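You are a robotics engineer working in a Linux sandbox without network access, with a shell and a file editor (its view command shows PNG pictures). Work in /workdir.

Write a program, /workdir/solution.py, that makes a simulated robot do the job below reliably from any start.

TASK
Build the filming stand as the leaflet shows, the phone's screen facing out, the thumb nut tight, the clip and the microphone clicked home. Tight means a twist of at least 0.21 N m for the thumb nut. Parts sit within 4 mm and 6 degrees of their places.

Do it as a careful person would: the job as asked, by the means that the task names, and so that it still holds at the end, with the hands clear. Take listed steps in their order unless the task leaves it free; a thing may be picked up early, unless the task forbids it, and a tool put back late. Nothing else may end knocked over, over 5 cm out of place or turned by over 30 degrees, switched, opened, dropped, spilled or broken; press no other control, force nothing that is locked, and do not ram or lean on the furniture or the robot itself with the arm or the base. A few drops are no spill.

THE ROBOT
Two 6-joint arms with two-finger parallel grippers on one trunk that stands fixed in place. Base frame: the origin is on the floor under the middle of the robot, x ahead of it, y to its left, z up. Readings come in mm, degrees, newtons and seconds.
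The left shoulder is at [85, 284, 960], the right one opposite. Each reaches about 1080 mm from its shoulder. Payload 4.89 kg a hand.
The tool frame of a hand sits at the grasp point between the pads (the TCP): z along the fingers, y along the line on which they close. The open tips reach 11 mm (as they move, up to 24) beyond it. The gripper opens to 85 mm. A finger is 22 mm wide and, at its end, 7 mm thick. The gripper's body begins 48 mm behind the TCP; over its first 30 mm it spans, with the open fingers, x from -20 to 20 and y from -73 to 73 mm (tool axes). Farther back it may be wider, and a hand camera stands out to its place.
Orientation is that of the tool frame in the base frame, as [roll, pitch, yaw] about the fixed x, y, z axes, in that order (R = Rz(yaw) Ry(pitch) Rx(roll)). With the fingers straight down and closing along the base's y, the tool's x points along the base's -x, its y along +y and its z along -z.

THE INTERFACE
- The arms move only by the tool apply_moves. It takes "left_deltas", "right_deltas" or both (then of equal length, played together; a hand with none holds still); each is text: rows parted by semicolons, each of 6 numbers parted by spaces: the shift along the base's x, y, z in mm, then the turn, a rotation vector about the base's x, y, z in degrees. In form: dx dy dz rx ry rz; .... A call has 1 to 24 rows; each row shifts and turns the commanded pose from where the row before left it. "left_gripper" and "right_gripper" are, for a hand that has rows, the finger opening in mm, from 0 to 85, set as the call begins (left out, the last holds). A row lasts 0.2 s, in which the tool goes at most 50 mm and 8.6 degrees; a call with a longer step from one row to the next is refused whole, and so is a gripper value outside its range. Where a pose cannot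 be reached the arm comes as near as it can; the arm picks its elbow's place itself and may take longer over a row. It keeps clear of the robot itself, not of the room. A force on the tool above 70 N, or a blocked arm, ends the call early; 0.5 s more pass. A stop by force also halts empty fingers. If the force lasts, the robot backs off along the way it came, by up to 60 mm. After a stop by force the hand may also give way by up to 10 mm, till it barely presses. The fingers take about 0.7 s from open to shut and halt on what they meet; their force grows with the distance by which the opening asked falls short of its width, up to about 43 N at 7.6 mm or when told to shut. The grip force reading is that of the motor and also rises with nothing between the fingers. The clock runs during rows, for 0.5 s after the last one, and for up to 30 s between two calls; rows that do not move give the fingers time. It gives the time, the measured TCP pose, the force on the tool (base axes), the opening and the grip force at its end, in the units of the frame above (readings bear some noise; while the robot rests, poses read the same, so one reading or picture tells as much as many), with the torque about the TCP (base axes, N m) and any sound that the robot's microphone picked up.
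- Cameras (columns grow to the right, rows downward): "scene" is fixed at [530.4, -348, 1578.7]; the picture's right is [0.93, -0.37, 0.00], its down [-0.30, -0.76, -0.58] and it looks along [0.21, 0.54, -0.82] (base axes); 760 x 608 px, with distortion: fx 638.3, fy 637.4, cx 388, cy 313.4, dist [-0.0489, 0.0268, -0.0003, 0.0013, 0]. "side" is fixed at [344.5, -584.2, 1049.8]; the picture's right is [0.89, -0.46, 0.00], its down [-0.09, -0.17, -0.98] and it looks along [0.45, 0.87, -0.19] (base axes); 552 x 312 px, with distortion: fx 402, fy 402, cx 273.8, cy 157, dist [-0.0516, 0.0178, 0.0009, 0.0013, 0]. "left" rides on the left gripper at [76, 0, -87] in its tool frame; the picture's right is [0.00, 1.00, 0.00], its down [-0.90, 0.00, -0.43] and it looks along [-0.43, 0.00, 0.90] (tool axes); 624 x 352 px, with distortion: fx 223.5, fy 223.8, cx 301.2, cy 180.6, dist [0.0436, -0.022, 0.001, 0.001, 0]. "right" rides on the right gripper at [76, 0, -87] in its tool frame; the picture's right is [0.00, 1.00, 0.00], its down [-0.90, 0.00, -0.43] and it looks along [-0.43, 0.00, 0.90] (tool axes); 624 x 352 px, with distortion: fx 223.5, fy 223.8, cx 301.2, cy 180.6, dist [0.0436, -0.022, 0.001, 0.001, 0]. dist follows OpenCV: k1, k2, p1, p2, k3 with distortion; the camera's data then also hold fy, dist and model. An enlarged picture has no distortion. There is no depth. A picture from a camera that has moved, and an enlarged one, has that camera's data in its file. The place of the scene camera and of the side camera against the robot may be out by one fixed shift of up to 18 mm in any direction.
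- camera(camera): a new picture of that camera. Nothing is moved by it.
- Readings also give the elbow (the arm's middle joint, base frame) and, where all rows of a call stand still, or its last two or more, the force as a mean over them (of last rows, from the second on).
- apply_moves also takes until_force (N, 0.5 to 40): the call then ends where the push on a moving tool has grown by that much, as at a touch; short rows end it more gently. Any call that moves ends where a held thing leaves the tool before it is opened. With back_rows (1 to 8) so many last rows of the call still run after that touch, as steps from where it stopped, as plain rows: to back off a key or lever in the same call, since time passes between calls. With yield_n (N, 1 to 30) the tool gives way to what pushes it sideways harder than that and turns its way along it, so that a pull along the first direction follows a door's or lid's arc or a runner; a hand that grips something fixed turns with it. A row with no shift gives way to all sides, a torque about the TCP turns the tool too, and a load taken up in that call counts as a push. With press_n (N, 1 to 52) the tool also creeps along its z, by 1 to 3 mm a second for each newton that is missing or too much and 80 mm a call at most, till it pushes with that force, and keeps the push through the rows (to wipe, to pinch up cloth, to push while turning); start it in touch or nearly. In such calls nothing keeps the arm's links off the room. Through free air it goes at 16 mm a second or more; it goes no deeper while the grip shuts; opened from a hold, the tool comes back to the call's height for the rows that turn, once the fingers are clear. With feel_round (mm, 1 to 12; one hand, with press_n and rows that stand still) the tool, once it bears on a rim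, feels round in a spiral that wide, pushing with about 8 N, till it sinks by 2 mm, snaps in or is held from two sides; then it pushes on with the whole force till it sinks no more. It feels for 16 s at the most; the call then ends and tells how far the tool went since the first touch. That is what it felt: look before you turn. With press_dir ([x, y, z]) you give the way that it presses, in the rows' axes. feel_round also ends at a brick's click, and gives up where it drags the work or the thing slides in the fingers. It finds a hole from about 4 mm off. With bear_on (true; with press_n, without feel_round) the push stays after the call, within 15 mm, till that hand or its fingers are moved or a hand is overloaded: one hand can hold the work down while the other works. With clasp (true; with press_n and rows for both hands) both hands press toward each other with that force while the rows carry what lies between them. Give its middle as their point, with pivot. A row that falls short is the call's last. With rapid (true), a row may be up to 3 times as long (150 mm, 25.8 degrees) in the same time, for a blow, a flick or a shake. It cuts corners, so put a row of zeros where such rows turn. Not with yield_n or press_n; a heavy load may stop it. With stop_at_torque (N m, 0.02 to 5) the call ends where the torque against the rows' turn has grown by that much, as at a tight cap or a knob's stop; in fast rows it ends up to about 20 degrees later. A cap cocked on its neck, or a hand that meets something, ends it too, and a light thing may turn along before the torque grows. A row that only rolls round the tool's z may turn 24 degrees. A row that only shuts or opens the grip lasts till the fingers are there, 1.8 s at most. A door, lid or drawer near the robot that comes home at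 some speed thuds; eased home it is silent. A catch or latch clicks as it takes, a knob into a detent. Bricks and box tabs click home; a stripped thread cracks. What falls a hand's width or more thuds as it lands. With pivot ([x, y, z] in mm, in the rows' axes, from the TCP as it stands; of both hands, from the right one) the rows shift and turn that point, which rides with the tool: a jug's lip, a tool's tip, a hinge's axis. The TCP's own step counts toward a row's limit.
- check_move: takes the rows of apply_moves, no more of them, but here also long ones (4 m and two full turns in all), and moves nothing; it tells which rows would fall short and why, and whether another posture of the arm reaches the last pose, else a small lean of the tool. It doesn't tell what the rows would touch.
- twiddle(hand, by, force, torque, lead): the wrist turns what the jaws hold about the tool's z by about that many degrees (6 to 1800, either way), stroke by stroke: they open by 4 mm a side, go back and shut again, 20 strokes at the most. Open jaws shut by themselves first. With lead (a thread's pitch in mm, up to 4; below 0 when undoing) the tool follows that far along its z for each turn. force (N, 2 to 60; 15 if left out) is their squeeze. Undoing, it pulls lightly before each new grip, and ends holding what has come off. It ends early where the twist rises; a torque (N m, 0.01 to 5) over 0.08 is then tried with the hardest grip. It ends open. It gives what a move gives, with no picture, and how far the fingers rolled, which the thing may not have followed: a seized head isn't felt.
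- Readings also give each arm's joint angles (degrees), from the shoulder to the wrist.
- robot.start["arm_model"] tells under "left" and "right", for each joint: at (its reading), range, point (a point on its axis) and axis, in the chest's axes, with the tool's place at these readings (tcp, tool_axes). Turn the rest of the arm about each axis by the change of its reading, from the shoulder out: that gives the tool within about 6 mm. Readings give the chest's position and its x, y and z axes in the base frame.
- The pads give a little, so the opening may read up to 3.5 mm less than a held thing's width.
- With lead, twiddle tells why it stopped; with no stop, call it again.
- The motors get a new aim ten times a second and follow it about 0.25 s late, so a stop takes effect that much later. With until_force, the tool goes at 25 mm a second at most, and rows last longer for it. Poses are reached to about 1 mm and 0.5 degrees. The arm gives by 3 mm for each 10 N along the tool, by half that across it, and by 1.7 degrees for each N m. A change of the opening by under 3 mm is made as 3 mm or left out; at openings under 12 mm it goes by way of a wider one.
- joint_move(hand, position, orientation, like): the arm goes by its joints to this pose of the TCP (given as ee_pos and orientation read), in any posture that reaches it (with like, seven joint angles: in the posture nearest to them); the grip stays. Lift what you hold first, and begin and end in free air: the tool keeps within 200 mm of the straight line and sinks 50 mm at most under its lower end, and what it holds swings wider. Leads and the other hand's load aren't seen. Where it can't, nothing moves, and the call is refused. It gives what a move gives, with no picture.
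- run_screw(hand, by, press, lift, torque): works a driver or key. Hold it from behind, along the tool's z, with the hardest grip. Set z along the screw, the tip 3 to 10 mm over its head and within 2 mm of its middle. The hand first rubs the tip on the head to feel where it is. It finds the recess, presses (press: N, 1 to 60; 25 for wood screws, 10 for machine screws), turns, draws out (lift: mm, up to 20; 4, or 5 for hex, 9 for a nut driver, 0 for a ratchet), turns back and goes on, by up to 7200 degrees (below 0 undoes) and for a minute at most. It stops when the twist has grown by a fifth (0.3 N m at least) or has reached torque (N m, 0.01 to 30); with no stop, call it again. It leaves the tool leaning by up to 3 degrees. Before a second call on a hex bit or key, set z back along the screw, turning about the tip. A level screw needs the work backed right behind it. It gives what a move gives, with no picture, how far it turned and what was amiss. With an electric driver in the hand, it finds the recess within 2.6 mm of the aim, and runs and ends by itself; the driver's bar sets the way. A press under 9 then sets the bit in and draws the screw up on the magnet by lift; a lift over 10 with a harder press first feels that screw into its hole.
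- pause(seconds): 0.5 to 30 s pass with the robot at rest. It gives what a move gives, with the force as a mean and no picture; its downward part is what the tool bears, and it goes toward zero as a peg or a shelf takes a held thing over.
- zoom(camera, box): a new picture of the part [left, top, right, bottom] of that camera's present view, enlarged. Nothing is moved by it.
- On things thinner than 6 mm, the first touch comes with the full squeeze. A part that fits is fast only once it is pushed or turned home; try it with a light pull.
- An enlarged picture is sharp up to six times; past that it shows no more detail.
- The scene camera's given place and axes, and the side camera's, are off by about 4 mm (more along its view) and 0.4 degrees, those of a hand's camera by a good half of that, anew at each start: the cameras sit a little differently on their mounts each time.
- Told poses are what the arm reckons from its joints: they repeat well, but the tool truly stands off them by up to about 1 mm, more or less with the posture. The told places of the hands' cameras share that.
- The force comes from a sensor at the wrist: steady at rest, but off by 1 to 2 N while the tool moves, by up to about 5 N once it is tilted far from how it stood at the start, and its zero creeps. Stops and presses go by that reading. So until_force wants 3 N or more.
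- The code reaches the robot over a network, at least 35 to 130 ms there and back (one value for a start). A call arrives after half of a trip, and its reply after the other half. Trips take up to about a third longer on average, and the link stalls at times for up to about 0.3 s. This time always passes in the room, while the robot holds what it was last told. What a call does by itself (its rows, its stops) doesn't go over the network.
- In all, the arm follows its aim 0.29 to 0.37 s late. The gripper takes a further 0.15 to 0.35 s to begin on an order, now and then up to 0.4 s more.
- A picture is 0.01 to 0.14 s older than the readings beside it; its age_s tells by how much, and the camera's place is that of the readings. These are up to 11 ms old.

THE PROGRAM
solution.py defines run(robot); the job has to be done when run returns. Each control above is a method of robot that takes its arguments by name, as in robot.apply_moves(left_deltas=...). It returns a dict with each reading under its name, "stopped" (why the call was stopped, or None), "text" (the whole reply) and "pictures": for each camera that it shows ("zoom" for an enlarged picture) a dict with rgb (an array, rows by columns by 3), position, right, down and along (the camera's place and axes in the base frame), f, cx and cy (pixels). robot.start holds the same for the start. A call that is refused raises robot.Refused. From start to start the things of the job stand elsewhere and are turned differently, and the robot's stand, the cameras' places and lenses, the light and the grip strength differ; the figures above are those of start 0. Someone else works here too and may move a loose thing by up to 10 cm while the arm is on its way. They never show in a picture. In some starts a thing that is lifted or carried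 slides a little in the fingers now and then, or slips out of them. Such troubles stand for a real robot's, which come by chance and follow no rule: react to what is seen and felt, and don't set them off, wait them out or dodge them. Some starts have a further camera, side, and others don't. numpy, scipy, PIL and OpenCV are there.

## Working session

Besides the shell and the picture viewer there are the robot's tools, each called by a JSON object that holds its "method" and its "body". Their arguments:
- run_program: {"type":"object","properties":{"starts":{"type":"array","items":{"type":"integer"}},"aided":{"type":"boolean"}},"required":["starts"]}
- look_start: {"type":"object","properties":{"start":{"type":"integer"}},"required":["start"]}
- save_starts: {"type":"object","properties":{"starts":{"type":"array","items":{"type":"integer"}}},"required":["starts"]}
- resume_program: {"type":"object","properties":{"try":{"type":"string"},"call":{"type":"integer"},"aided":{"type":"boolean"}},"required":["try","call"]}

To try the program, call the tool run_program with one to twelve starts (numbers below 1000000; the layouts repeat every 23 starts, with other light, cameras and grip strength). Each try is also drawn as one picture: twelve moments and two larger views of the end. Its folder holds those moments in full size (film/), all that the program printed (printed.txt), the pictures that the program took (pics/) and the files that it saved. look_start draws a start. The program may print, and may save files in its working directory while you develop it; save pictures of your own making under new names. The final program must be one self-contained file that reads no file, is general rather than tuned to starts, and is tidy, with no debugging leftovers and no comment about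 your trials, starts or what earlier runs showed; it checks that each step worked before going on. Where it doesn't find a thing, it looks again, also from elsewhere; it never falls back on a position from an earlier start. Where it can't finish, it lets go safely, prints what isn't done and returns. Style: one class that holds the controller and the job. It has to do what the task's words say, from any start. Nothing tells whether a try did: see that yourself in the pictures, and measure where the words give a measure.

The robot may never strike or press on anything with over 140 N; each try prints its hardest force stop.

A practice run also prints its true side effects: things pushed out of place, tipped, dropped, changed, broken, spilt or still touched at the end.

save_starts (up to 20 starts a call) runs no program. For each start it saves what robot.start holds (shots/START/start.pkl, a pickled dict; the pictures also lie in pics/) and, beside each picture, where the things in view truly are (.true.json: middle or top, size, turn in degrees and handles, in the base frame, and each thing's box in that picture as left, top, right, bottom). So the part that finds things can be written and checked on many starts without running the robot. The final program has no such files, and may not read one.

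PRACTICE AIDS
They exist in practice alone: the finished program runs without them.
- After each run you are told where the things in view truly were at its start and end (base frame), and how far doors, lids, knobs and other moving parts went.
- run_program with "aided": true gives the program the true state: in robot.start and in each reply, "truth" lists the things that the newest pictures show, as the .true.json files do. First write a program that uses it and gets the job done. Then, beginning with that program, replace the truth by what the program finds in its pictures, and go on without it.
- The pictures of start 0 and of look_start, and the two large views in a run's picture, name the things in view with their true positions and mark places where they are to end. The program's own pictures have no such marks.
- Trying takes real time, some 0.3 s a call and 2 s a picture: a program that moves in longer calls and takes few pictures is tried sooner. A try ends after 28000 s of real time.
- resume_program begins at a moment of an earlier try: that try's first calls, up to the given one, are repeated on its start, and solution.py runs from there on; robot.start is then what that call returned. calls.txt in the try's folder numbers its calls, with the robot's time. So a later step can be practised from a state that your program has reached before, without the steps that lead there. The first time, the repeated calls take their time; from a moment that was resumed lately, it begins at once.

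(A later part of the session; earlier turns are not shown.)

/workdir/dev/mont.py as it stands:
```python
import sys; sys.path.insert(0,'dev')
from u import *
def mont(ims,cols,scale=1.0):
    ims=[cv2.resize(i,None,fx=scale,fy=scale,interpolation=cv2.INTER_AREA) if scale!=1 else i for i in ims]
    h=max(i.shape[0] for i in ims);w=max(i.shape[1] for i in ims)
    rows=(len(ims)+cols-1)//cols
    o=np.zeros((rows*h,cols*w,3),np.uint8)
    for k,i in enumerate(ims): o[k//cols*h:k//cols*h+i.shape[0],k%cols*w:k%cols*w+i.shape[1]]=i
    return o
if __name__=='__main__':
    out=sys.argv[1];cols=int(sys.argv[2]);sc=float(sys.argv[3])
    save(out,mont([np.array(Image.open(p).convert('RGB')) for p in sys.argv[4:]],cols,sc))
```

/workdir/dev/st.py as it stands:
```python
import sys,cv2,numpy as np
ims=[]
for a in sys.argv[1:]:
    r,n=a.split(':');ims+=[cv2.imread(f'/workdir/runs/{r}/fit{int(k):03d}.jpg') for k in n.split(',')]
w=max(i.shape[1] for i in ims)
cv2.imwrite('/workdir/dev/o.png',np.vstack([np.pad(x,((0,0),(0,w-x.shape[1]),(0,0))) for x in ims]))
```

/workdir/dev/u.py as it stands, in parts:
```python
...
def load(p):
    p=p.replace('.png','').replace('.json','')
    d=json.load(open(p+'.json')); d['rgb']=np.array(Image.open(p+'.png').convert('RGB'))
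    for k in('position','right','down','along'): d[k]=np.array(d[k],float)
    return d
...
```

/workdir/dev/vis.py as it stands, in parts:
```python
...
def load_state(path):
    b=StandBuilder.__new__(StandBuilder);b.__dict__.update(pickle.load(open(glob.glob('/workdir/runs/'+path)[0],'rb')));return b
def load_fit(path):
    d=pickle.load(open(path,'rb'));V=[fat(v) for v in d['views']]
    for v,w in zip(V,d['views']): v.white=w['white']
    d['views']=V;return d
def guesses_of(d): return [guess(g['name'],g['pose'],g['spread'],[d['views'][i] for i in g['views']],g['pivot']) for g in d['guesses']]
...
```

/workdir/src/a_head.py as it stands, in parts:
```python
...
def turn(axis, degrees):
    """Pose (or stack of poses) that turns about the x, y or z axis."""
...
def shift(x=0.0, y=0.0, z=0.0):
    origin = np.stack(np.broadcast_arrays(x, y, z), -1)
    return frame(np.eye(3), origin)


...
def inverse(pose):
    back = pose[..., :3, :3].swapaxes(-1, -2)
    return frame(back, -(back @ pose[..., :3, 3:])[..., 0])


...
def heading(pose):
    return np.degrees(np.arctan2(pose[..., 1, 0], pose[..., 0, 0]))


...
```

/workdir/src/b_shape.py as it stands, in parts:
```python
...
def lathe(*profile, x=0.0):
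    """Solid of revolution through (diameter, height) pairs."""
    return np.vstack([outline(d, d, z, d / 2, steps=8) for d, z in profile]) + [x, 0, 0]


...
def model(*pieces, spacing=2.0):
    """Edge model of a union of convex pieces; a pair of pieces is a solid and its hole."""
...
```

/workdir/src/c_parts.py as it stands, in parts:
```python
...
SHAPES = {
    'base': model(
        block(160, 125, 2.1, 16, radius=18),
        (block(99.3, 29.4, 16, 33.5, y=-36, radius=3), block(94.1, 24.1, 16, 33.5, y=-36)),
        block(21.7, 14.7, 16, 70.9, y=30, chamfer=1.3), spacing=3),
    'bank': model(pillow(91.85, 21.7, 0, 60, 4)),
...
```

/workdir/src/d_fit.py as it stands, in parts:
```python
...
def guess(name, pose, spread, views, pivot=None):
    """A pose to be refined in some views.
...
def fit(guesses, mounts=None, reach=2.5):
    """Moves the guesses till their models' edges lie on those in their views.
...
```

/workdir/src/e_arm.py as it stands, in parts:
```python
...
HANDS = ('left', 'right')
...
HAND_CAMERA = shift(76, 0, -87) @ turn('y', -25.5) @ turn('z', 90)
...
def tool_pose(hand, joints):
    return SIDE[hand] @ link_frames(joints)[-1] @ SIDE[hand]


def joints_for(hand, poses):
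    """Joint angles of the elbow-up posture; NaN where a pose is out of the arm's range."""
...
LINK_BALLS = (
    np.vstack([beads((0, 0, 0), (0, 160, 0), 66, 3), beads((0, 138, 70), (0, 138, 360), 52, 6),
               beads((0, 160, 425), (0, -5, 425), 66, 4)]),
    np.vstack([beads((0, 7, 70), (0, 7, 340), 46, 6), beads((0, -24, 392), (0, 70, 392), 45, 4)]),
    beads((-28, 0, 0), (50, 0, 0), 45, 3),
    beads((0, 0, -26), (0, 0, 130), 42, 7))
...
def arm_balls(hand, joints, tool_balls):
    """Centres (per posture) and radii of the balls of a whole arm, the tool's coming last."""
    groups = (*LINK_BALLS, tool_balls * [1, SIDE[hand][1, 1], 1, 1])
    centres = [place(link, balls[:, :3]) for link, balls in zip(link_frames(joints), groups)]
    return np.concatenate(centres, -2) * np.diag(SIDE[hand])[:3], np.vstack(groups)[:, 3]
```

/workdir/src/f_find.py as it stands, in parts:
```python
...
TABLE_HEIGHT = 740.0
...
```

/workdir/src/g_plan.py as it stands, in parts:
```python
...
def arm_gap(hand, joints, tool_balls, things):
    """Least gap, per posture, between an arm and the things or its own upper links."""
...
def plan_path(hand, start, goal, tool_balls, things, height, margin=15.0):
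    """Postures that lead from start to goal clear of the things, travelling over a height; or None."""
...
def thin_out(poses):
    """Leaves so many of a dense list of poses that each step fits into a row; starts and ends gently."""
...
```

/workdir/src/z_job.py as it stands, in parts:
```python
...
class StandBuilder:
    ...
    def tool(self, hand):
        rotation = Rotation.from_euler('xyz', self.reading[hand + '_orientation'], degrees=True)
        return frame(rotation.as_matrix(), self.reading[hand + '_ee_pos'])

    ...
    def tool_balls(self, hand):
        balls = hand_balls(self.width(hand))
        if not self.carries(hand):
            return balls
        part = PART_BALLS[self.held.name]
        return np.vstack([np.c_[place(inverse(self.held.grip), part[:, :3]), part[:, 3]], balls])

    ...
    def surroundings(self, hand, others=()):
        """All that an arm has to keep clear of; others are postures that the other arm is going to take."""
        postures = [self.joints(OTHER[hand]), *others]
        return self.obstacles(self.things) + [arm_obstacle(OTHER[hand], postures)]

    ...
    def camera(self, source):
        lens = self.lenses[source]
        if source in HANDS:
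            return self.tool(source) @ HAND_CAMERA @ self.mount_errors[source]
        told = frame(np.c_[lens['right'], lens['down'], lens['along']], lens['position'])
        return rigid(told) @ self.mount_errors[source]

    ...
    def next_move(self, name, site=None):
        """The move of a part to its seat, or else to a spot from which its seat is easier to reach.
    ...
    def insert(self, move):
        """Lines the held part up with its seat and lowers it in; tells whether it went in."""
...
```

```bash
cd /workdir; cat src/g_plan.py; cat src/e_arm.py
```

```text
# ---------------------------------------------------------------- keeping clear

def fixtures(*limits):
    return [obstacle(rounded_box(wall(*box))[None]) for box in limits]


TRUNK = fixtures(((-110, 210), (-550, 550), (0, 800)), ((-70, 130), (-80, 80), (800, 1900)))
# In the table's frame: its top, the walls behind and beside it, and room for door fittings.
ROOM = fixtures(((-700, 700), (-370, 400), (-700, 0)), ((-2000, 2000), (360, 900), (-700, 2000)),
                ((-1300, -686), (-2500, 900), (-700, 2000)), ((-1300, -620), (-2500, -480), (100, 420)))
UNSURVEYED = fixtures(((-700, 700), (-355, 400), (0, 150)), ((-700, 700), (-60, 400), (0, 280)))
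LINK_MARGIN = 12.0
LINK_COUNT = sum(map(len, LINK_BALLS))


def arm_gap(hand, joints, tool_balls, things):
    """Least gap, per posture, between an arm and the things or its own upper links."""
    centres, radii = arm_balls(hand, joints, tool_balls)
    upper, outer = len(LINK_BALLS[0]) + len(LINK_BALLS[1]) - 4, np.r_[LINK_COUNT - 2, LINK_COUNT - 1, -1]
    own = (np.linalg.norm(centres[..., outer, None, :] - centres[..., None, :upper, :], axis=-1)
           - radii[outer, None] - radii[:upper]).min((-1, -2))
    return np.minimum.reduce([
        own, clearance(centres[..., :LINK_COUNT, :], radii[:LINK_COUNT] + LINK_MARGIN, things),
        clearance(centres[..., LINK_COUNT:, :], radii[LINK_COUNT:], things)])


def arm_obstacle(hand, joints, margin=15.0):
    """An arm in one or more postures as a thing to keep clear of."""
    coarse = np.array([[0, -42, -25, 38], [0, 42, -25, 38], [0, -35, -70, 38], [0, 35, -70, 38], [75, 0, -96, 32]])
    centres, radii = arm_balls(hand, np.atleast_2d(joints), coarse)
    radii = np.tile(radii + margin, len(centres))[:, None]
    return obstacle(np.c_[centres.reshape(-1, 3), np.tile(radii, 4)]), np.eye(4)


def strain(joints):
    """Cost of postures near the ends of the arm's range."""
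    slack = np.minimum((joints - JOINT_RANGE[0]) / [20, 20, 25, 20, 30, 30],
                       (JOINT_RANGE[1] - joints) / [20, 20, 6, 20, 30, 30])
    return np.nan_to_num(((1 - slack).clip(0) ** 2 + 3 * (1 - 2.5 * slack).clip(0) ** 2).sum(-1), nan=np.inf)


def subdivide(hand, postures, step=12.0):
    """Postures along straight lines in joint space, the tool moving about a step (mm) between them."""
    path = [postures[0]]
    for start, end in zip(postures, postures[1:]):
        tools = tool_pose(hand, np.linspace(start, end, 6))
        length = np.linalg.norm(np.diff(tools[:, :3, 3], axis=0), axis=1).sum()
        path += list(np.linspace(start, end, int((length + 3 * np.abs(end - start).max()) / step) + 2)[1:])


def raised(hand, joints, tool_balls, height, inward):
    """The posture with the tool lifted till all of it is over a height, and drawn toward the arm."""
    tool = tool_pose(hand, joints)
    rise = max(0.0, height - (place(tool, tool_balls[:, :3])[:, 2] - tool_balls[:, 3]).min())
    way = unit(place(SIDE[hand], ARM_FOOT)[:2] - tool[:2, 3])
    pulls = np.arange(inward, inward + 300, 15.0)
    postures = joints_for(hand, shift(*(pulls * way[:, None]), rise) @ tool)
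    postures = postures[~np.isnan(postures[:, 0])]
    return postures[0] if len(postures) else joints


def plan_path(hand, start, goal, tool_balls, things, height, margin=15.0):
    """Postures that lead from start to goal clear of the things, travelling over a height; or None."""
    ends = arm_gap(hand, np.array([start, goal]), tool_balls, things)

    def free(postures, to_goal=True, from_start=True):
        path = subdivide(hand, postures)
        steps = np.arange(len(path))
        needed = np.full(len(path), margin)
        if from_start:
            needed = np.minimum(needed, ends[0] - 1 + 0.5 * steps)
        if to_goal:
            needed = np.minimum(needed, ends[1] - 1 + 0.5 * steps[::-1])
        return (arm_gap(hand, path, tool_balls, things) >= needed).all()

    if np.linalg.norm(np.diff(tool_pose(hand, np.array([start, goal]))[:, :3, 3], axis=0)) < 120 and free([start, goal]):
        return subdivide(hand, [start, goal])
    lifts = list(product((0, 70, 140, 230), (0, 100, 220)))
    leaving = [raised(hand, start, tool_balls, height + more, inward) for more, inward in lifts]
    coming = [raised(hand, goal, tool_balls, height + more, inward) for more, inward in lifts]
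    for first, last in zip(leaving, coming):
        if free([start, first, last, goal]):
            return subdivide(hand, [start, first, last, goal])
    leaving = [via for via in leaving if free([start, via], to_goal=False)] + [start]
    coming = [via for via in coming if free([via, goal], from_start=False)] + [goal]
    chance = np.random.default_rng(0)
    for attempt in range(250):
        first, last = leaving[chance.integers(len(leaving))], coming[chance.integers(len(coming))]
        middle = first + chance.random(6) * (last - first) + chance.normal(0, attempt / 10, 6)
        route = [start, first, middle.clip(JOINT_RANGE[0] + 1, JOINT_RANGE[1] - 1), last, goal]
        if arm_gap(hand, route[2], tool_balls, things) >= margin and free(route):
            return subdivide(hand, route)
    return None


def thin_out(poses):
    """Leaves so many of a dense list of poses that each step fits into a row; starts and ends gently."""
    steps = np.array([pose_step(start, end) for start, end in zip(poses, poses[1:])])
    rows = np.maximum(np.linalg.norm(steps[:, :3], axis=1) / 36, np.linalg.norm(steps[:, 3:], axis=1) / 7.5)
    done = np.cumsum(rows)
    rows *= 1 + np.exp(-done) + np.exp(done - done[-1])
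    done = np.r_[0, np.cumsum(rows + 1e-6)]
    places = np.interp(np.linspace(0, done[-1], int(done[-1]) + 2)[1:], done, np.arange(len(done)))
    index = places.astype(int).clip(None, len(steps) - 1)
    return [apply_step(poses[i], steps[i] * (at - i)) for i, at in zip(index, places)]


def past_balls(points, eye, centres, radii):
    """Which points no ball hides from the eye."""
    outside = np.linalg.norm(centres - eye, axis=1) > radii
    centres, radii = centres[outside], radii[outside]
    rays, lengths = unit(points - eye), np.linalg.norm(points - eye, axis=1)
    along = (rays @ (centres - eye).T).clip(0, lengths[:, None])
    return (np.linalg.norm(eye + along[..., None] * rays[:, None] - centres, axis=-1) > radii).all(1)


def viewpoints(hand, target, distances, elevations):
    """Postures in which the hand's camera looks at a point, and the camera's poses."""
    far, high, around, roll = np.array(
        list(product(distances, elevations, range(0, 360, 15), (0, 45, -45, 90, -90, 180))), float).T
    cameras = (shift(*target) @ turn('z', around) @ turn('x', -90 - high) @ shift(z=-far)
               @ turn('z', roll) @ turn('x', -8))
    joints = joints_for(hand, cameras @ inverse(HAND_CAMERA))
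    valid = ~np.isnan(joints[:, 0])
    return joints[valid], cameras[valid]


def both_sides(eyes, target):
    """Some eyes and those opposite them, from where a target shows much the same outline."""
    return [target + (eye - target) * [side, side, 1] for eye in eyes for side in (1, -1)]


def parking_postures(hand):
    """Postures with the tool hanging down beside or before the shoulder."""
    x, y, z = np.array(list(product((200, 300, 400, 500), (-150, -300, -450, -600, -750), (1050, 1170, 1290))), float).T
    joints = joints_for(hand, SIDE[hand] @ shift(x, y, z) @ DOWN @ SIDE[hand])
    return joints[~np.isnan(joints[:, 0])]


# ---------------------------------------------------------------- the arms
# The right arm is described; the left one is its mirror image.

HANDS = ('left', 'right')
OTHER = {'left': 'right', 'right': 'left'}
SIDE = {'left': np.diag([1.0, -1, 1, 1]), 'right': np.eye(4)}
ARM_FOOT = np.array([60.0, -420, 960])
JOINT_RANGE = np.array([[-150, -60, 10, -55, 22, -168], [150, 100, 157, 262, 158, 168]])
FLANGE = frame([[-1, 0, 0], [0, 0, 1], [0, 1, 0]], (0, 0, 0))
DOWN = turn('y', 180)
HAND_CAMERA = shift(76, 0, -87) @ turn('y', -25.5) @ turn('z', 90)


def link_frames(joints):
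    """Frames of the right arm's upper arm, forearm, two wrist links and tool."""
    q = np.moveaxis(np.asarray(joints, float), -1, 0)
    upper = shift(*ARM_FOOT) @ turn('z', q[0]) @ turn('y', q[1])
    fore = upper @ shift(z=425) @ turn('y', q[2])
    wrist = fore @ shift(0, 134, 392) @ turn('y', -q[3])
    neck = wrist @ shift(100) @ turn('x', -q[4]) @ FLANGE
    return upper, fore, wrist, neck, neck @ turn('z', q[5]) @ shift(z=242)


def tool_pose(hand, joints):
    return SIDE[hand] @ link_frames(joints)[-1] @ SIDE[hand]


def joints_for(hand, poses):
    """Joint angles of the elbow-up posture; NaN where a pose is out of the arm's range."""
    poses = SIDE[hand] @ poses @ SIDE[hand]
    wrist = poses[..., :3, 3] - 242 * poses[..., :3, 2] - ARM_FOOT
    radius = np.hypot(wrist[..., 0], wrist[..., 1])
    pan = np.degrees(np.arctan2(wrist[..., 1], wrist[..., 0]) - np.arcsin(134 / radius.clip(135)))
    local = turn('z', -pan) @ poses
    yaw = np.degrees(np.arccos(local[..., 1, 2].clip(-1, 1)))
    pitch = np.degrees(np.arctan2(-local[..., 0, 2], -local[..., 2, 2]))
    roll = heading(inverse(turn('y', pitch) @ turn('x', -yaw) @ FLANGE) @ local)
    out = np.sqrt((radius ** 2 - 134 ** 2).clip(0)) - 100 * np.cos(np.radians(pitch))
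    up = wrist[..., 2] + 100 * np.sin(np.radians(pitch))
    bend = np.arccos(((out ** 2 + up ** 2 - 425 ** 2 - 392 ** 2) / (2 * 425 * 392)).clip(-1, 1))
    lift = np.degrees(np.arctan2(out, up) - np.arctan2(392 * np.sin(bend), 425 + 392 * np.cos(bend)))
    joints = np.stack([pan, lift, np.degrees(bend), lift + np.degrees(bend) - pitch, yaw, roll], -1)
    valid = ((joints > JOINT_RANGE[0]) & (joints < JOINT_RANGE[1])).all(-1) & (radius > 200)
    return np.where(valid[..., None], joints, np.nan)


def beads(start, end, radius, count):
    """Rows of (x, y, z, radius): balls along a line."""
    return np.c_[np.linspace(start, end, count), np.full(count, radius)]


LINK_BALLS = (
    np.vstack([beads((0, 0, 0), (0, 160, 0), 66, 3), beads((0, 138, 70), (0, 138, 360), 52, 6),
               beads((0, 160, 425), (0, -5, 425), 66, 4)]),
    np.vstack([beads((0, 7, 70), (0, 7, 340), 46, 6), beads((0, -24, 392), (0, 70, 392), 45, 4)]),
    beads((-28, 0, 0), (50, 0, 0), 45, 3),
    beads((0, 0, -26), (0, 0, 130), 42, 7))


def tip_reach(width):
    """How far the fingertips reach beyond the tool's origin at an opening."""
    return 24.2 - 57.3 + np.sqrt(57.3 ** 2 - (width / 2 - 5.5) ** 2)


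def hand_balls(width):
    """Balls that fill the fingers, their links and the camera, in the tool's frame."""
    y, tip = width / 2, tip_reach(width)
    knuckle = (55 + 7 * width / 85, -63 - 24 * width / 85)
    finger = [beads((-7.6, y + 3.5, tip - 3.5), (7.6, y + 3.5, tip - 3.5), 3.5, 4),
              beads((-6, y + 10, tip - 10), (6, y + 10, tip - 10), 4, 3)]
    for x in (-1, 1):
        finger += [beads((7.6 * x, y + 3.5, tip - 11), (7.6 * x, y + 3.5, tip - 34), 3.5, 4),
                   beads((4 * x, y + 7.5, tip - 19), (4 * x, y + 7.5, tip - 31), 7, 2),
                   beads((6 * x, y + 15, tip - 46), (6 * x, y + 25, tip - 50), 8, 2),
                   beads((4 * x, y + 27, tip - 60), (4 * x, *knuckle), 9, 3),
                   beads((12 * x, y + 7.7, tip - 44), (12 * x, 13, -77), 7.5, 5)]
    finger = np.vstack(finger)
    return np.vstack([finger, finger * [1, -1, 1, 1], beads((0, -24, -76), (0, 24, -76), 21, 2),
                      beads((0, -10, -64), (0, 10, -64), 17, 2), beads((14, -13, -57), (14, 13, -57), 7, 3),
                      beads((-42, -7, -95), (-42, 7, -95), 20, 2),
                      [[52, 0, -110, 12], [80, 0, -96, 24]]])


def arm_balls(hand, joints, tool_balls):
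    """Centres (per posture) and radii of the balls of a whole arm, the tool's coming last."""
    groups = (*LINK_BALLS, tool_balls * [1, SIDE[hand][1, 1], 1, 1])
    centres = [place(link, balls[:, :3]) for link, balls in zip(link_frames(joints), groups)]
    return np.concatenate(centres, -2) * np.diag(SIDE[hand])[:3], np.vstack(groups)[:, 3]
```

```bash
cd /workdir; python dev/st.py 022_start33:98,99,100; sed -n '864,868p;990,993p' runs/022_start33/calls.txt | cut -c1-260; grep -h "RIVAL" runs/02[01]*/log.txt runs/019*/log.txt | sed -e 's/  */ /g' | cut -d' ' -f5- | cut -c1-150 | head -50
```

```text
864 1809.0 s apply_moves
865 1810.8 s apply_moves
866 1812.0 s apply_moves
867 1812.8 s apply_moves
868 1813.8 s apply_moves
990 2005.4 s apply_moves
991 2008.4 s apply_moves
992 2010.6 s apply_moves
993 2011.7 s pause
fit4 bank lrs sup 0.80/349 [ 3.8 0.2 8.2 -0.1 -1.1 0.1] RIVAL err [-0.2 0.5 0.7] yaw 0.4 tilt 1.3/1
fit18 nut lrs sup 0.58/219 [-0.2 0.3 -2.1 -0.1 -0.1 0. ] RIVAL err [ 0.9 -0. -0.2] yaw -0.0 tilt 0.1/0
fit49 battery lr sup 0.80/106 [ 2.5 0.8 2.2 0.1 -2.6 -0.3] RIVAL err [0.3 1.2 1. ] yaw 0.1 tilt 2.8/2
fit36 light lrs sup 0.60/1303 [ 0.8 0.4 5. -0.1 4.9 0.1] RIVAL err [2.1 1.8 0.5] yaw -0.4 tilt 4.9/5
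fit40 light lrs sup 0.50/939 [-1.6 -2.2 -0.8 0. -0. -1.3] RIVAL err [-0.2 0.3 1. ] yaw 0.1 tilt 0.5/0
fit44 filter lrs sup 0.87/155 [-2.6 0.2 -3.1 0.1 0.1 0.3] RIVAL err [0.2 0.5 2.5] yaw -0.3 tilt 0.2/0
fit46 filter lr sup 0.62/131 [ 2.6 0.9 6.3 1.8 -1.2 0.6] RIVAL err [-1.7 -1. 7.5] yaw -1.0 tilt 2.5/3
fit43 mic lrs sup 0.68/505 [ 3.2 3.2 0.5 1. -0.4 1.6] RIVAL err [-0.1 0.8 0.9] yaw -0.0 tilt 93.9/94
fit24 cradle lrs sup 0.63/1069 [-0.4 0.3 14.7 -0.2 0.4 0.1] RIVAL err [0.5 1.6 1.5] yaw 0.2 tilt 0.3/0
fit31 phone lrsl sup 0.58/515 [-0.9 -0.4 0.6 0.2 -0.2 -0.1] RIVAL err [-0.2 1.6 1.6] yaw 0.6 tilt 0.4/0
fit30 phone lrs sup 0.73/509 [-0.9 0.3 0.1 -0.1 0.2 0.1] RIVAL err [ 1.2 -0.4 1.6] yaw 0.5 tilt 0.2/0
fit33 clip lrs sup 0.67/327 [ 1.5 0.2 -0.5 -0.5 0.3 -0.4] RIVAL err [1. 1.5 0.8] yaw -0.1 tilt 0.1/1
fit34 cradle lrsl sup 0.63/396 [ 0.2 3.3 -0.3 -0.4 0.2 1.9] RIVAL err [1.9 0.9 1.9] yaw 0.5 tilt 0.6/0
fit37 light lrs sup 0.62/1466 [ 0.8 0.3 0.7 -0.4 2.8 0. ] RIVAL err [1.2 0.6 2.4] yaw 0.2 tilt 2.7/3
fit47 filter lr sup 0.77/108 [ 5.7 0.2 -0.1 0.3 -0.3 -0. ] RIVAL err [-0.1 4.5 4.8] yaw 0.3 tilt 0.4/1
fit55 foam lrs sup 0.39/183 [-0.9 0.4 1.8 0. 0.1 0. ] RIVAL err [ 2.6 1.7 -0.7] yaw -0.0 tilt 0.7/1
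fit3 bank lrs sup 0.84/345 [ 0.1 0.2 -0.8 0.2 -0. 0.1] RIVAL err [ 0. -0.7 -0.1] yaw -0.4 tilt 0.5/0
fit33 clip lr sup 0.81/194 [ 0.8 0.1 -1.2 -0.2 0.3 0.1] RIVAL err [-0.4 1.9 1. ] yaw -0.5 tilt 0.4/1
fit44 battery lrs sup 0.89/285 [ 3.1 0.8 0.1 -0. 0. -2.7] RIVAL err [-1.6 0.1 -0. ] yaw -0.6 tilt 0.0/0
fit45 battery lrs sup 0.78/300 [ 4.3 2.2 0.2 -0.1 -0. -3.7] RIVAL err [-0.3 1.3 0.2] yaw -0.3 tilt 0.1/0
fit52 filter lrs sup 0.89/211 [-2.9 0.1 -1.4 -0.1 -0.2 -0.1] RIVAL err [-0.7 -0.4 1. ] yaw 0.5 tilt 0.3/0
fit11 bar lrs sup 0.26/1464 [ -8.7 -11.9 0. -0. 0. 0.3] RIVAL err [ 75.2 -54.6 0.2] yaw 0.0 tilt 0.1/0
fit49 mic lr sup 0.70/218 [ 2.5 3.6 0. -0.1 0.7 1.7] RIVAL err [0.5 0.4 0.5] yaw -0.0 tilt 93.9/94
fit9 pole lrs sup 0.60/493 [-4.6 -0.1 -0.5 -0.8 2.7 -0.1] RIVAL err [ 0.1 0.1 -0.7] yaw -0.4 tilt 3.0/3
fit52 foam lr sup 0.50/134 [ 0.8 0.2 2.6 -1.2 -0.9 0.5] RIVAL err [-0.4 0.5 0.4] yaw 0.0 tilt 1.1/1
fit7 pole lrs sup 0.63/553 [ 1.2 0.2 4.8 -0.1 1.1 0.1] RIVAL err [-0.1 1. -5.9] yaw -0.6 tilt 1.1/1
```

View /workdir/dev/o.png

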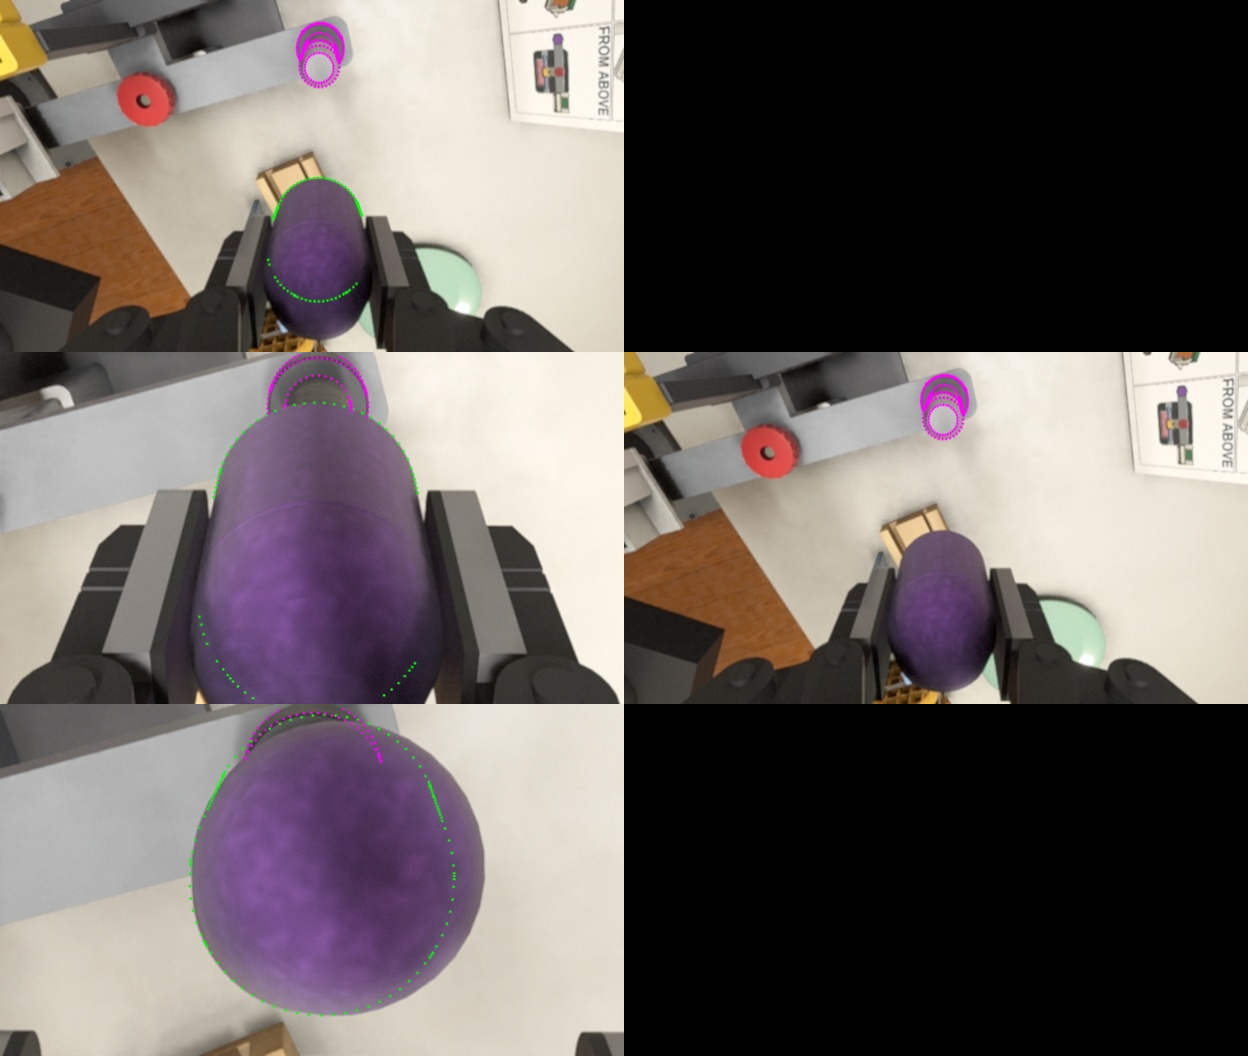

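```bash
cd /workdir; cat src/b_shape.py; sed -n 30,83p src/a_head.py
```

```text
# ---------------------------------------------------------------- solid models

def outline(width, depth, z, radius=0.0, steps=4):
    """Corner points of a level rectangle with rounded corners."""
    angles = np.linspace(0, np.pi / 2, steps + 1)
    x = width / 2 - radius + radius * np.cos(angles)
    y = depth / 2 - radius + radius * np.sin(angles)
    return np.vstack([np.c_[a * x, b * y, 0 * x + z] for a, b in product((-1, 1), repeat=2)])


def block(width, depth, low, high, x=0.0, y=0.0, radius=0.0, chamfer=0.0):
    """Upright prism, optionally with rounded corners and a chamfered top."""
    rings = [outline(width, depth, z, radius) for z in (low, high - chamfer)]
    rings.append(outline(width - 2 * chamfer, depth - 2 * chamfer, high, max(radius - chamfer, 0)))
    return np.vstack(rings) + [x, y, 0]


def pillow(width, depth, low, high, radius, y=0.0):
    """Box with all its edges rounded."""
    rings = []
    for angle in np.linspace(0, np.pi / 2, 5):
        inset, rise = radius * (1 - np.cos(angle)), radius * (1 - np.sin(angle))
        rings += [outline(width - 2 * inset, depth - 2 * inset, z, radius - inset)
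                  for z in (low + rise, high - rise)]
    return np.vstack(rings) + [0, y, 0]


def lathe(*profile, x=0.0):
    """Solid of revolution through (diameter, height) pairs."""
    return np.vstack([outline(d, d, z, d / 2, steps=8) for d, z in profile]) + [x, 0, 0]


def convex(points):
    """Face planes and edges (two ends, two face normals) of the hull of some points."""
    hull = ConvexHull(np.unique(np.round(points, 6), axis=0))
    edges = []
    for face, neighbours in enumerate(hull.neighbors):
        for corner, other in enumerate(neighbours):
            normals = hull.equations[[face, other], :3]
            if other > face and normals[0] @ normals[1] < 0.9999:
                edges.append([*hull.points[np.delete(hull.simplices[face], corner)], *normals])
    return SimpleNamespace(planes=np.unique(np.round(hull.equations, 4), axis=0),
                           edges=np.array(edges), corners=hull.points[hull.vertices])


def depth_inside(solid, points):
    return -(points @ solid.planes[:, :3].T + solid.planes[:, 3]).max(1)


def contains(bodies, points):
    inside = np.zeros(len(points), bool)
    for solid, hole in bodies:
        inside |= (depth_inside(solid, points) > 0) & (hole is None or depth_inside(hole, points) < 0)
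    return inside


def edge_samples(solid, spacing):
    """Rows of (point, tangent, one normal, the other normal, length) along all edges."""
    rows = []
    for start, end, one, other in solid.edges:
        length = np.linalg.norm(end - start)
        count = int(np.ceil(length / spacing))
        rows += [[*start + (end - start) * (i + 0.5) / count, *(end - start) / length,
                  *one, *other, length / count] for i in range(count)]
    return np.array(rows)


def model(*pieces, spacing=2.0):
    """Edge model of a union of convex pieces; a pair of pieces is a solid and its hole."""
    bodies = [(convex(p[0]), convex(p[1])) if isinstance(p, tuple) else (convex(p), None)
              for p in pieces]
    rows = np.vstack([edge_samples(s, spacing) for body in bodies for s in body if s is not None])
    point, tangent, one, other = (rows[:, i:i + 3] for i in (0, 3, 6, 9))
    sharp = (one * other).sum(1) < np.cos(np.radians(24))
    # An edge is real unless the material around it is solid, empty or one flat face.
    middle, across = unit(one + other), unit(one - other)
    ring = np.array([contains(bodies, point + 0.2 * (np.cos(a) * middle + np.sin(a) * across))
                     for a in np.radians(np.arange(3, 360, 15))])
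    filled = ring.sum(0)
    real = (filled > 0) & (filled < len(ring)) & (~sharp | (2 * filled != len(ring)))
    corners = np.vstack([solid.corners for solid, _ in bodies])
    return SimpleNamespace(
        bodies=bodies, point=point[real], tangent=tangent[real], one=one[real], other=other[real],
        sharp=sharp[real], weight=rows[real, 12] / spacing, corners=corners, templates={},
        middle=(corners.min(0) + corners.max(0)) / 2, half=np.ptp(corners, axis=0) / 2,
        boxes=np.array([rounded_box(solid.corners) for solid, _ in bodies]))


def rounded_box(corners):
    """Middle, half sizes and radius of the upright edges of the box around some points."""
    middle, half = (corners.min(0) + corners.max(0)) / 2, np.ptp(corners, axis=0) / 2
    gap = half[:2].sum() - np.abs(corners - middle)[:, :2].sum(1).max()
    return np.r_[middle, half, min(gap / (2 - np.sqrt(2)), *half[:2])]


def crossing(solid, points, rays, grow):
    """Distances along the rays at which they enter and leave a convex solid."""
    gap = points @ solid.planes[:, :3].T + solid.planes[:, 3] - grow
    rate = rays @ solid.planes[:, :3].T + 1e-9
    distance = -gap / rate
    return (np.where(rate < 0, distance, 0).max(1).clip(0), np.where(rate > 0, distance, 1e9).min(1))


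def hidden(shape, points, eye, grow=-0.05):
    """Which points the shape hides from the eye, all given in the shape's frame."""
    rays = unit(eye - points)
    near = np.linalg.norm(np.cross(shape.middle - points, rays), axis=1) < np.linalg.norm(shape.half) + 1
    points, rays, blocked = points[near], rays[near], np.zeros(len(points), bool)
    for solid, hole in shape.bodies if near.any() else ():
        enter, leave = crossing(solid, points, rays, grow)
        through = leave > enter
        if hole is not None:
            first, last = crossing(hole, points, rays, 0.02)
            through &= (enter < first) | (leave > last)
        blocked[near] |= through
    return blocked


def visible(shape, eye):
    """Indices of the edge samples that show from the eye, given in the shape's frame."""
    rays = eye - shape.point
    rim = (rays * shape.one).sum(1) * (rays * shape.other).sum(1) < 0
    index = np.flatnonzero(shape.sharp | rim)
    return index[~hidden(shape, shape.point[index], eye)]



def box_gaps(boxes, points):
    """Signed distance of each point from the nearest of some rounded boxes."""
    beyond = np.abs(points[:, None] - boxes[:, :3]) - boxes[:, 3:6]
    x, y, z = beyond[..., 0] + boxes[:, 6], beyond[..., 1] + boxes[:, 6], beyond[..., 2]
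    side = np.hypot(x.clip(0), y.clip(0)) + np.maximum(x, y).clip(None, 0) - boxes[:, 6]
    return (np.hypot(side.clip(0), z.clip(0)) + np.maximum(side, z).clip(None, 0)).min(1)


def clearance(centres, radii, things, far=30.0):
    """Least gap, up to far, between each set of balls and a list of (shape, pose)."""
    gaps, radii = np.full(centres.shape[:-1], far), np.broadcast_to(radii, centres.shape[:-1])
    flat = centres.reshape(-1, 3)
    low, high = flat.min(0, initial=1e6) - radii.max(initial=0), flat.max(0, initial=-1e6) + radii.max(initial=0)
    for shape, pose in things:
        middle, half = place(pose, shape.middle), np.abs(pose[:3, :3]) @ shape.half + far
        if (middle + half > low).all() and (middle - half < high).all():
            local = place(inverse(pose), flat).reshape(centres.shape)
            beyond = np.abs(local - shape.middle) - shape.half
            near = np.maximum(np.maximum(beyond[..., 0], beyond[..., 1]), beyond[..., 2]) < radii + far
            gaps[near] = np.minimum(gaps[near], box_gaps(shape.boxes, local[near]) - radii[near])
    return gaps.min(-1)


def obstacle(boxes):
    """A shape that is only to be kept clear of, from rows of rounded boxes."""
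    low, high = (boxes[:, :3] - boxes[:, 3:6]).min(0), (boxes[:, :3] + boxes[:, 3:6]).max(0)
    return SimpleNamespace(boxes=boxes, middle=(low + high) / 2, half=(high - low) / 2)


def spread_out(points, count):
    """Indices of some points that cover them all evenly."""
    chosen, distance = [], np.full(len(points), np.inf)
    for _ in range(count):
        chosen.append(distance.argmax())
        distance = np.minimum(distance, np.linalg.norm(points - points[chosen[-1]], axis=1))
    return np.array(chosen)


def frame(rotation, origin):
    pose = np.tile(np.eye(4), np.shape(origin)[:-1] + (1, 1))
    pose[..., :3, :3], pose[..., :3, 3] = rotation, origin
    return pose


def inverse(pose):
    back = pose[..., :3, :3].swapaxes(-1, -2)
    return frame(back, -(back @ pose[..., :3, 3:])[..., 0])


def place(pose, points):
    """Points moved by a pose, or by each of a stack of poses."""
    origin = pose[:3, 3] if pose.ndim == 2 else pose[..., None, :3, 3]
    return np.asarray(points, float) @ pose[..., :3, :3].swapaxes(-1, -2) + origin


def from_twist(twist):
    """Pose (or stack of poses) from a shift and a rotation vector."""
    return frame(Rotation.from_rotvec(twist[..., 3:], degrees=True).as_matrix(), twist[..., :3])


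def to_twist(pose):
    return np.r_[pose[:3, 3], Rotation.from_matrix(pose[:3, :3]).as_rotvec(degrees=True)]


def rigid(pose):
    """A pose rid of rounding errors."""
    return from_twist(to_twist(pose))


def pose_step(start, end):
    """Shift and turn, along and about the robot's axes, from one pose to another."""
    return to_twist(frame(end[:3, :3] @ start[:3, :3].T, end[:3, 3] - start[:3, 3]))


def apply_step(pose, step):
    return frame(from_twist(step)[:3, :3] @ pose[:3, :3], pose[:3, 3] + step[:3])


def heading(pose):
    return np.degrees(np.arctan2(pose[..., 1, 0], pose[..., 0, 0]))


def lean(pose):
    """Angle between a pose's z axis and the vertical."""
    return np.degrees(np.arccos(np.clip(pose[..., 2, 2], -1, 1)))


def unit(vectors):
    return vectors / (np.linalg.norm(vectors, axis=-1, keepdims=True) + 1e-12)
```

```bash
cd /workdir; grep -H -B1 -A6 "pick_up <foam.*True" runs/02[01]*/log.txt runs/019*/log.txt | grep "fit.* foam" | sed -e 's/  */ /g' -e 's/runs.//' -e 's/.log.txt-//' | cut -c1-150
```

```text
020_start11 608 1222 1078 fit60 foam lrs sup 0.56/157 [-0. -0.2 0.1 0.3 -0.1 -0.1] err [ 1. -0.1 0.9] yaw -0.0 tilt 0.5/0
020_start11 613 1231 1083 fit61 foam lrs sup 0.45/157 [ 0.1 -0.1 -0.1 0.4 -0.4 -0.2] err [0.7 0.5 0.9] yaw -0.0 tilt 0.8/1
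020_start11 620 1254 1093 fit62 foam lrs sup 0.79/253 [-0.4 -0.6 0.5 0.5 0.3 1.1] err [2.5 2.3 0.6] yaw 0.0 tilt 0.8/0
020_start3 585 1190 1035 fit57 foam lrs sup 0.49/139 [-0.5 0.1 0. -0.6 2.2 -0.5] err [0.5 1.1 1.1] yaw 0.0 tilt 1.9/1
020_start3 590 1199 1040 fit58 foam lrs sup 0.46/137 [-0.4 0. 0. -0.4 1.2 -0.3] err [0.6 1.1 1.3] yaw -0.0 tilt 1.4/2
020_start3 598 1220 1050 fit59 foam lrs sup 0.81/235 [-0.1 -0.1 0.6 -0.9 -1.5 0.8] err [-0.1 0.6 0.9] yaw -0.0 tilt 1.8/2
021_start10 481 1379 838 fit48 foam lrs sup 0.73/171 [ 0.2 -0.1 -0. -0.2 -0.3 -0. ] err [ 0.7 -0.3 0.7] yaw 0.0 tilt 0.9/1
021_start10 486 1387 842 fit49 foam lrs sup 0.69/151 [ 0.1 0.1 0.3 -0.7 -0.1 0. ] err [ 0.7 -0.1 0.7] yaw -0.0 tilt 0.5/1
021_start10 493 1403 851 fit50 foam lrs sup 0.80/219 [-0.2 -0.4 0.3 0.1 -1.5 -0.7] err [-0.2 -0.9 0.2] yaw 0.0 tilt 1.3/1
021_start5 548 1498 925 fit55 foam lrs sup 0.39/183 [-0.9 0.4 1.8 0. 0.1 0. ] RIVAL err [ 2.6 1.7 -0.7] yaw -0.0 tilt 0.7/1
021_start5 553 1504 929 fit56 foam lrs sup 0.49/188 [ 0. 0. -0.7 -0.3 -0. 0. ] err [ 2.4 3.2 -0.9] yaw -0.0 tilt 0.6/1
021_start5 560 1521 938 fit57 foam lrs sup 0.83/251 [ 0.6 0. 0.5 0.6 0.3 -0. ] err [0.8 2.2 0.8] yaw 0.0 tilt 1.1/1
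021_start6 520 1874 996 fit53 foam lrs sup 0.55/135 [ 0.6 0.3 0.9 -0.5 -0.7 0. ] err [1.3 0.1 0.1] yaw 0.0 tilt 1.6/1
021_start6 525 1881 1000 fit54 foam lrs sup 0.50/142 [-0.1 0.2 -0.4 -0.3 0.2 -0.1] err [ 1.7 -0.1 -0.4] yaw -0.0 tilt 0.6/1
021_start8 626 1710 1102 fit60 foam lrs sup 0.43/166 [ 0.3 0.3 -0.3 -0.5 -1.9 -0.2] err [0.4 1.1 0.3] yaw -0.0 tilt 1.2/0
021_start8 631 1717 1107 fit61 foam lrs sup 0.58/172 [-0.7 0.4 -0.3 0.1 1.6 0.2] err [0.4 0.1 0.8] yaw -0.0 tilt 1.4/1
021_start9 552 1554 952 fit54 foam lrs sup 0.56/134 [ 0.6 0.3 -0.5 -0.3 -0.7 -0.1] err [0.8 0.1 0.8] yaw 0.0 tilt 1.4/0
021_start9 557 1560 956 fit55 foam lrs sup 0.55/130 [-0.1 0.3 0.1 -0.4 0.9 -0.1] err [ 1.3 -0. 0.3] yaw 0.0 tilt 0.6/1
019_start0 525 1025 918 fit52 foam lr sup 0.50/134 [ 0.8 0.2 2.6 -1.2 -0.9 0.5] RIVAL err [-0.4 0.5 0.4] yaw 0.0 tilt 1.1/1
019_start0 529 1031 923 fit53 foam lr sup 0.45/129 [ 1.1 -0.1 1. -0.5 -1.3 0.2] err [-1.1 0.5 -0.4] yaw -0.0 tilt 1.5/1
019_start1 501 993 861 fit49 foam lrs sup 0.50/193 [ 0. 0.3 0.8 -0.6 -0.8 0.1] err [-0. -0.1 0.3] yaw 0.0 tilt 2.0/2
019_start1 506 998 864 fit50 foam lrs sup 0.52/166 [-0.1 0.1 -0.4 -0.2 0.1 0. ] err [1. 0.7 0.6] yaw -0.0 tilt 0.5/1
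019_start2 466 943 808 fit50 foam lrs sup 0.50/172 [-0.2 0.4 -0.6 -0.3 0.7 -0. ] err [-0.1 0. 0.2] yaw -0.0 tilt 0.3/0
019_start2 471 949 812 fit51 foam lrs sup 0.47/160 [ 0.3 0.3 0.1 -0.3 -0.3 -0.1] err [-1. 0.3 -0.1] yaw -0.0 tilt 0.6/1
```

```bash
cd /workdir/dev; cat > t27.py <<'E'
from vis import *
F=['020_start11:60','020_start11:61','020_start3:57','020_start3:58','021_start10:48','021_start5:55','021_start5:56','021_start8:60','021_start9:54','019_start0:52','019_start1:49','022_start33:98']
D=[load_fit('/workdir/runs/%s/fit%03d.pkl'%(f.split(':')[0],int(f.split(':')[1]))) for f in F]
P=lathe((36, 0), (36, 29), (35.2, 33.5), (33, 38), (29.2, 41.8), (24, 44.7), (17, 46.3), (8, 47))
for sx,sy,sz in [(1,1,1),(1,.94,1),(1,.89,1),(1,.86,1),(1.03,.89,1),(1.06,.89,1),(1.03,.89,1.03),(1.03,.92,1)]:
    SHAPES['foam']=model(P*[sx,sy,sz]);out=[]
    for f,d in zip(F,D):
        g=guesses_of(d)[0];T=d['truth']['foam'];tool=g.pivot
        pose=shift(*T['centre'])@turn('z',heading(tool))@shift(z=-23.5) if 'start33' in f else g.first
        y=pose[:3,:3].T@tool[:3,1];pose=pose@turn('z',np.degrees(np.arctan2(y[1],y[0]))-90)
        g=guess('foam',pose,g.spread,g.views,g.pivot);fit([g],d['mounts'],3);out.append(g.support)
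    print(sx,sy,sz,np.array(out),'%.3f'%np.mean(out))
E
OMP_NUM_THREADS=1 python t27.py
```

```text
1 1 1 [0.54 0.42 0.49 0.53 0.75 0.45 0.53 0.52 0.44 0.53 0.54 0.42] 0.514
1 0.94 1 [0.64 0.56 0.72 0.71 0.82 0.68 0.73 0.74 0.61 0.67 0.59 0.65] 0.676
1 0.89 1 [0.76 0.72 0.75 0.69 0.8  0.59 0.57 0.58 0.75 0.58 0.63 0.61] 0.669
1 0.86 1 [0.57 0.54 0.55 0.51 0.7  0.49 0.52 0.46 0.63 0.45 0.52 0.43] 0.530
1.03 0.89 1 [0.74 0.7  0.66 0.63 0.6  0.56 0.54 0.52 0.71 0.57 0.45 0.57] 0.604
1.06 0.89 1 [0.72 0.67 0.54 0.56 0.61 0.53 0.51 0.51 0.61 0.52 0.48 0.5 ] 0.563
1.03 0.89 1.03 [0.61 0.55 0.62 0.61 0.58 0.49 0.51 0.52 0.59 0.5  0.4  0.49] 0.538
1.03 0.92 1 [0.7  0.68 0.75 0.74 0.65 0.7  0.74 0.74 0.68 0.63 0.54 0.69] 0.688
```

```bash
cd /workdir/dev; grep -h "would meet\|out of reach" ../runs/*/log.txt | grep ">>" | cut -c1-260 | sed -e 's/  */ /g' | head -8; grep -l "would meet" ../runs/*/log.txt; cat fake.py | head -40; cat > t28.py <<'E'
from vis import *
b=load_state('022_start33/state_mic_862.pkl');d=load_fit('/workdir/runs/022_start33/fit087.pkl')
J={}
for v in d['views']:
    if v.source in HANDS: J[v.source]=joints_for(v.source,v.camera@inverse(b.mount_errors[v.source])@inverse(HAND_CAMERA))
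print(J)
r={}
for h in HANDS:
    T=tool_pose(h,J[h]);r[h+'_orientation']=Rotation.from_matrix(T[:3,:3]).as_euler('xyz',degrees=True);r[h+'_ee_pos']=T[:3,3];r[h+'_joint angles']=np.insert(J[h],2,0);r[h+'_width']=34
b.reading=r
m=b.next_move('mic');print(m.hand,m.index)
goal=joints_for('right',b.things['mic']@m.take@shift(z=-m.back));print(goal)
path=plan_path('right',J['right'],goal,b.tool_balls('right'),b.surroundings('right'),TABLE_HEIGHT+165)
P=thin_out(tool_pose('right',path));print(len(P))
for i in range(0,len(P),4):
    j=joints_for('right',P[i]);print(i,j.round(),P[i][:3,3].round(),arm_gap('right',j,b.tool_balls('right'),[]).round())
E
OMP_NUM_THREADS=1 python t28.py
```

```text
 243 712 537 >> apply_moves follow right hand out of reach, approached as far as the arm can: row 4 (row 4: joint 3 at its end (1 is at the shoulder); short by 1.0 mm and 4.0 degrees)
 244 714 539 >> apply_moves pick_up right hand out of reach, approached as far as the arm can: row 1 (row 1: joint 3 at its end (1 is at the shoulder); short by 8.0 mm and 0.0 degrees) | heard: thud
 249 722 550 >> apply_moves follow right hand out of reach, approached as far as the arm can: row 2 (row 2: joint 3 at its end (1 is at the shoulder); short by 7.0 mm and 0.0 degrees)
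 503 960 708 >> apply_moves follow right hand out of reach, approached as far as the arm can: row 1 (row 1: joint 3 at its end (1 is at the shoulder); short by 13.0 mm and 0.0 degrees)
 866 2812 1811 >> apply_moves follow right hand out of reach, approached as far as the arm can: row 2 (row 2: the arm would meet the robot's body; short by 10.0 mm and 0.0 degrees)
 868 2813 1813 >> apply_moves follow right hand out of reach, approached as far as the arm can: row 1 (row 1: the arm would meet the robot's body; short by 21.0 mm and 0.0 degrees)
 870 2826 1820 >> apply_moves follow right hand out of reach, approached as far as the arm can: row 1 (row 1: the arm would meet the robot's body; short by 21.0 mm and 0.0 degrees)
 872 2827 1822 >> apply_moves follow right hand out of reach, approached as far as the arm can: row 1 (row 1: the arm would meet the robot's body; short by 21.0 mm and 0.0 degrees)
../runs/022_start33/log.txt
from vis import *
class Fake:
    """kinematic stand-in"""
    def __init__(s,n): s.start=pickle.load(open(f'/workdir/shots/{n}/start.pkl','rb'));s.r=dict(s.start);s.n=0
    def zoom(s,camera,box):
        p=s.start['pictures'][camera];K=np.array([[p['f'],0,p['cx']],[0,p['fy'],p['cy']],[0,0,1]]);H,W=p['rgb'].shape[:2];k=W/(box[2]-box[0])
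        K2=np.array([[p['f']*k,0,(p['cx']-box[0])*k],[0,p['f']*k,(p['cy']-box[1])*k],[0,0,1]])
        return {'pictures':{'zoom':dict(rgb=cv2.undistort(p['rgb'],K,np.array(p['dist']),None,K2),f=K2[0,0],cx=K2[0,2],cy=K2[1,2])}}
    def apply_moves(s,**a):
        for h in HANDS:
            if h+'_deltas' in a:
                T=toolof({'read':s.r},h)
                for row in a[h+'_deltas'].split(';'):
                    d=np.array(row.split(),float);assert np.linalg.norm(d[:3])<50 and np.linalg.norm(d[3:])<8.6;T=apply_step(T,d);s.r['time']+=.2
                s.r[h+'_ee_pos']=T[:3,3];s.r[h+'_orientation']=Rotation.from_matrix(T[:3,:3]).as_euler('xyz',degrees=True);s.r[h+'_joint angles']=np.insert(joints_for(h,T),2,0)
                if h+'_gripper' in a: s.r[h+'_width']=a[h+'_gripper']
        s.r['time']+=.5;return dict(s.r)
if __name__=='__main__':
    for n in range(12):
        t=time.time();b=StandBuilder(Fake(n));V=b.survey();print(n,len(V),round(b.reading['time']),round(time.time()-t,1),[place(inverse(b.table),v.camera[:3,3]).round().astype(int).tolist() for v in V[3:]],b.joints('left').round(),b.joints('right').round())
{'left': array([ 46.06,  22.21, 112.04, 193.39,  64.54, -14.52]), 'right': array([-107.14,   14.18,  144.67,   65.31,   47.09,   -2.49])}
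right 61
[  9.9   48.72  68.5  114.88  93.35 123.95]
41
0 [-107.   11.  143.   60.   47.   -2.] [ 325. -575.  938.] 30.0
4 [-107.   -8.  134.   32.   47.   -2.] [ 323. -581. 1062.] 30.0
8 [-95.  -9. 122.  28.  52.  10.] [ 332. -561. 1110.] 30.0
12 [-76.   0. 107.  39.  60.  31.] [ 362. -566. 1098.] 30.0
16 [-54.  10.  92.  50.  68.  55.] [ 444. -567. 1080.] 30.0
20 [-32.  21.  76.  61.  77.  78.] [ 572. -519. 1064.] 30.0
24 [-16.  29.  63.  70.  83.  96.] [ 679. -424. 1059.] 30.0
28 [ -2.  35.  53.  77.  89. 111.] [ 751. -301. 1061.] 30.0
32 [ 10.  41.  45.  84.  93. 124.] [ 788. -171. 1060.] 30.0
36 [ 10.  45.  58. 101.  93. 124.] [ 801. -169.  920.] 30.0
40 [ 10.  49.  68. 115.  93. 124.] [ 786. -172.  816.] 30.0
```

```bash
cd /workdir/dev; cat >> t28.py <<'E'
def own(h,j):
    c,r=arm_balls(h,j,np.array([[0,0,0,0.],[0,0,-50,0],[0,0,-100,0],[0,0,-170,0],[0,0,-242,0],[80,0,-96,0]]));u=len(LINK_BALLS[0])+len(LINK_BALLS[1])-4
    D=np.linalg.norm(c[-6:,None]-c[None,:u],axis=-1)-r[:u];return D.min(1).round(),D.argmin(1)
T=tool_pose('right',J['right'])
for dz in (0,21,40,60,90): print(dz,own('right',joints_for('right',shift(z=dz)@T)))
# all postures in which pictures were taken so far
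L=[]
for f in glob.glob('/workdir/runs/02[012]*/fit*.pkl')[::3]:
    for v in pickle.load(open(f,'rb'))['views']:
        if v['source'] in HANDS:
            j=joints_for(v['source'],v['camera']@inverse(HAND_CAMERA))
            if np.isfinite(j[0]): L.append(own(v['source'],j)[0])
L=np.array(L);print(len(L),np.percentile(L,(0,1,3,10),axis=0))
E
OMP_NUM_THREADS=1 python t28.py | tail -10
```

```text
40 [ 10.  49.  68. 115.  93. 124.] [ 786. -172.  816.] 30.0
0 (array([ 92.,  85.,  94., 129., 150.,  90.]), array([ 2,  2,  2,  2, 18,  2]))
21 (array([ 88.,  80.,  89., 124., 149.,  96.]), array([ 2,  2,  2,  2, 18,  2]))
40 (array([ 86.,  78.,  87., 122., 147., 103.]), array([ 2,  2,  2,  2, 18,  2]))
60 (array([ 87.,  79.,  87., 122., 146., 111.]), array([ 2,  2,  2,  2, 18,  3]))
90 (array([ 93.,  85.,  93., 126., 144., 117.]), array([ 2,  2,  2,  2, 18,  4]))
555 [[169.   138.   105.    81.    84.    95.  ]
 [197.   163.78 135.64 111.86  88.   128.08]
 [219.24 186.   157.62 120.    92.62 134.62]
 [247.   210.   177.4  137.   100.   153.  ]]
```

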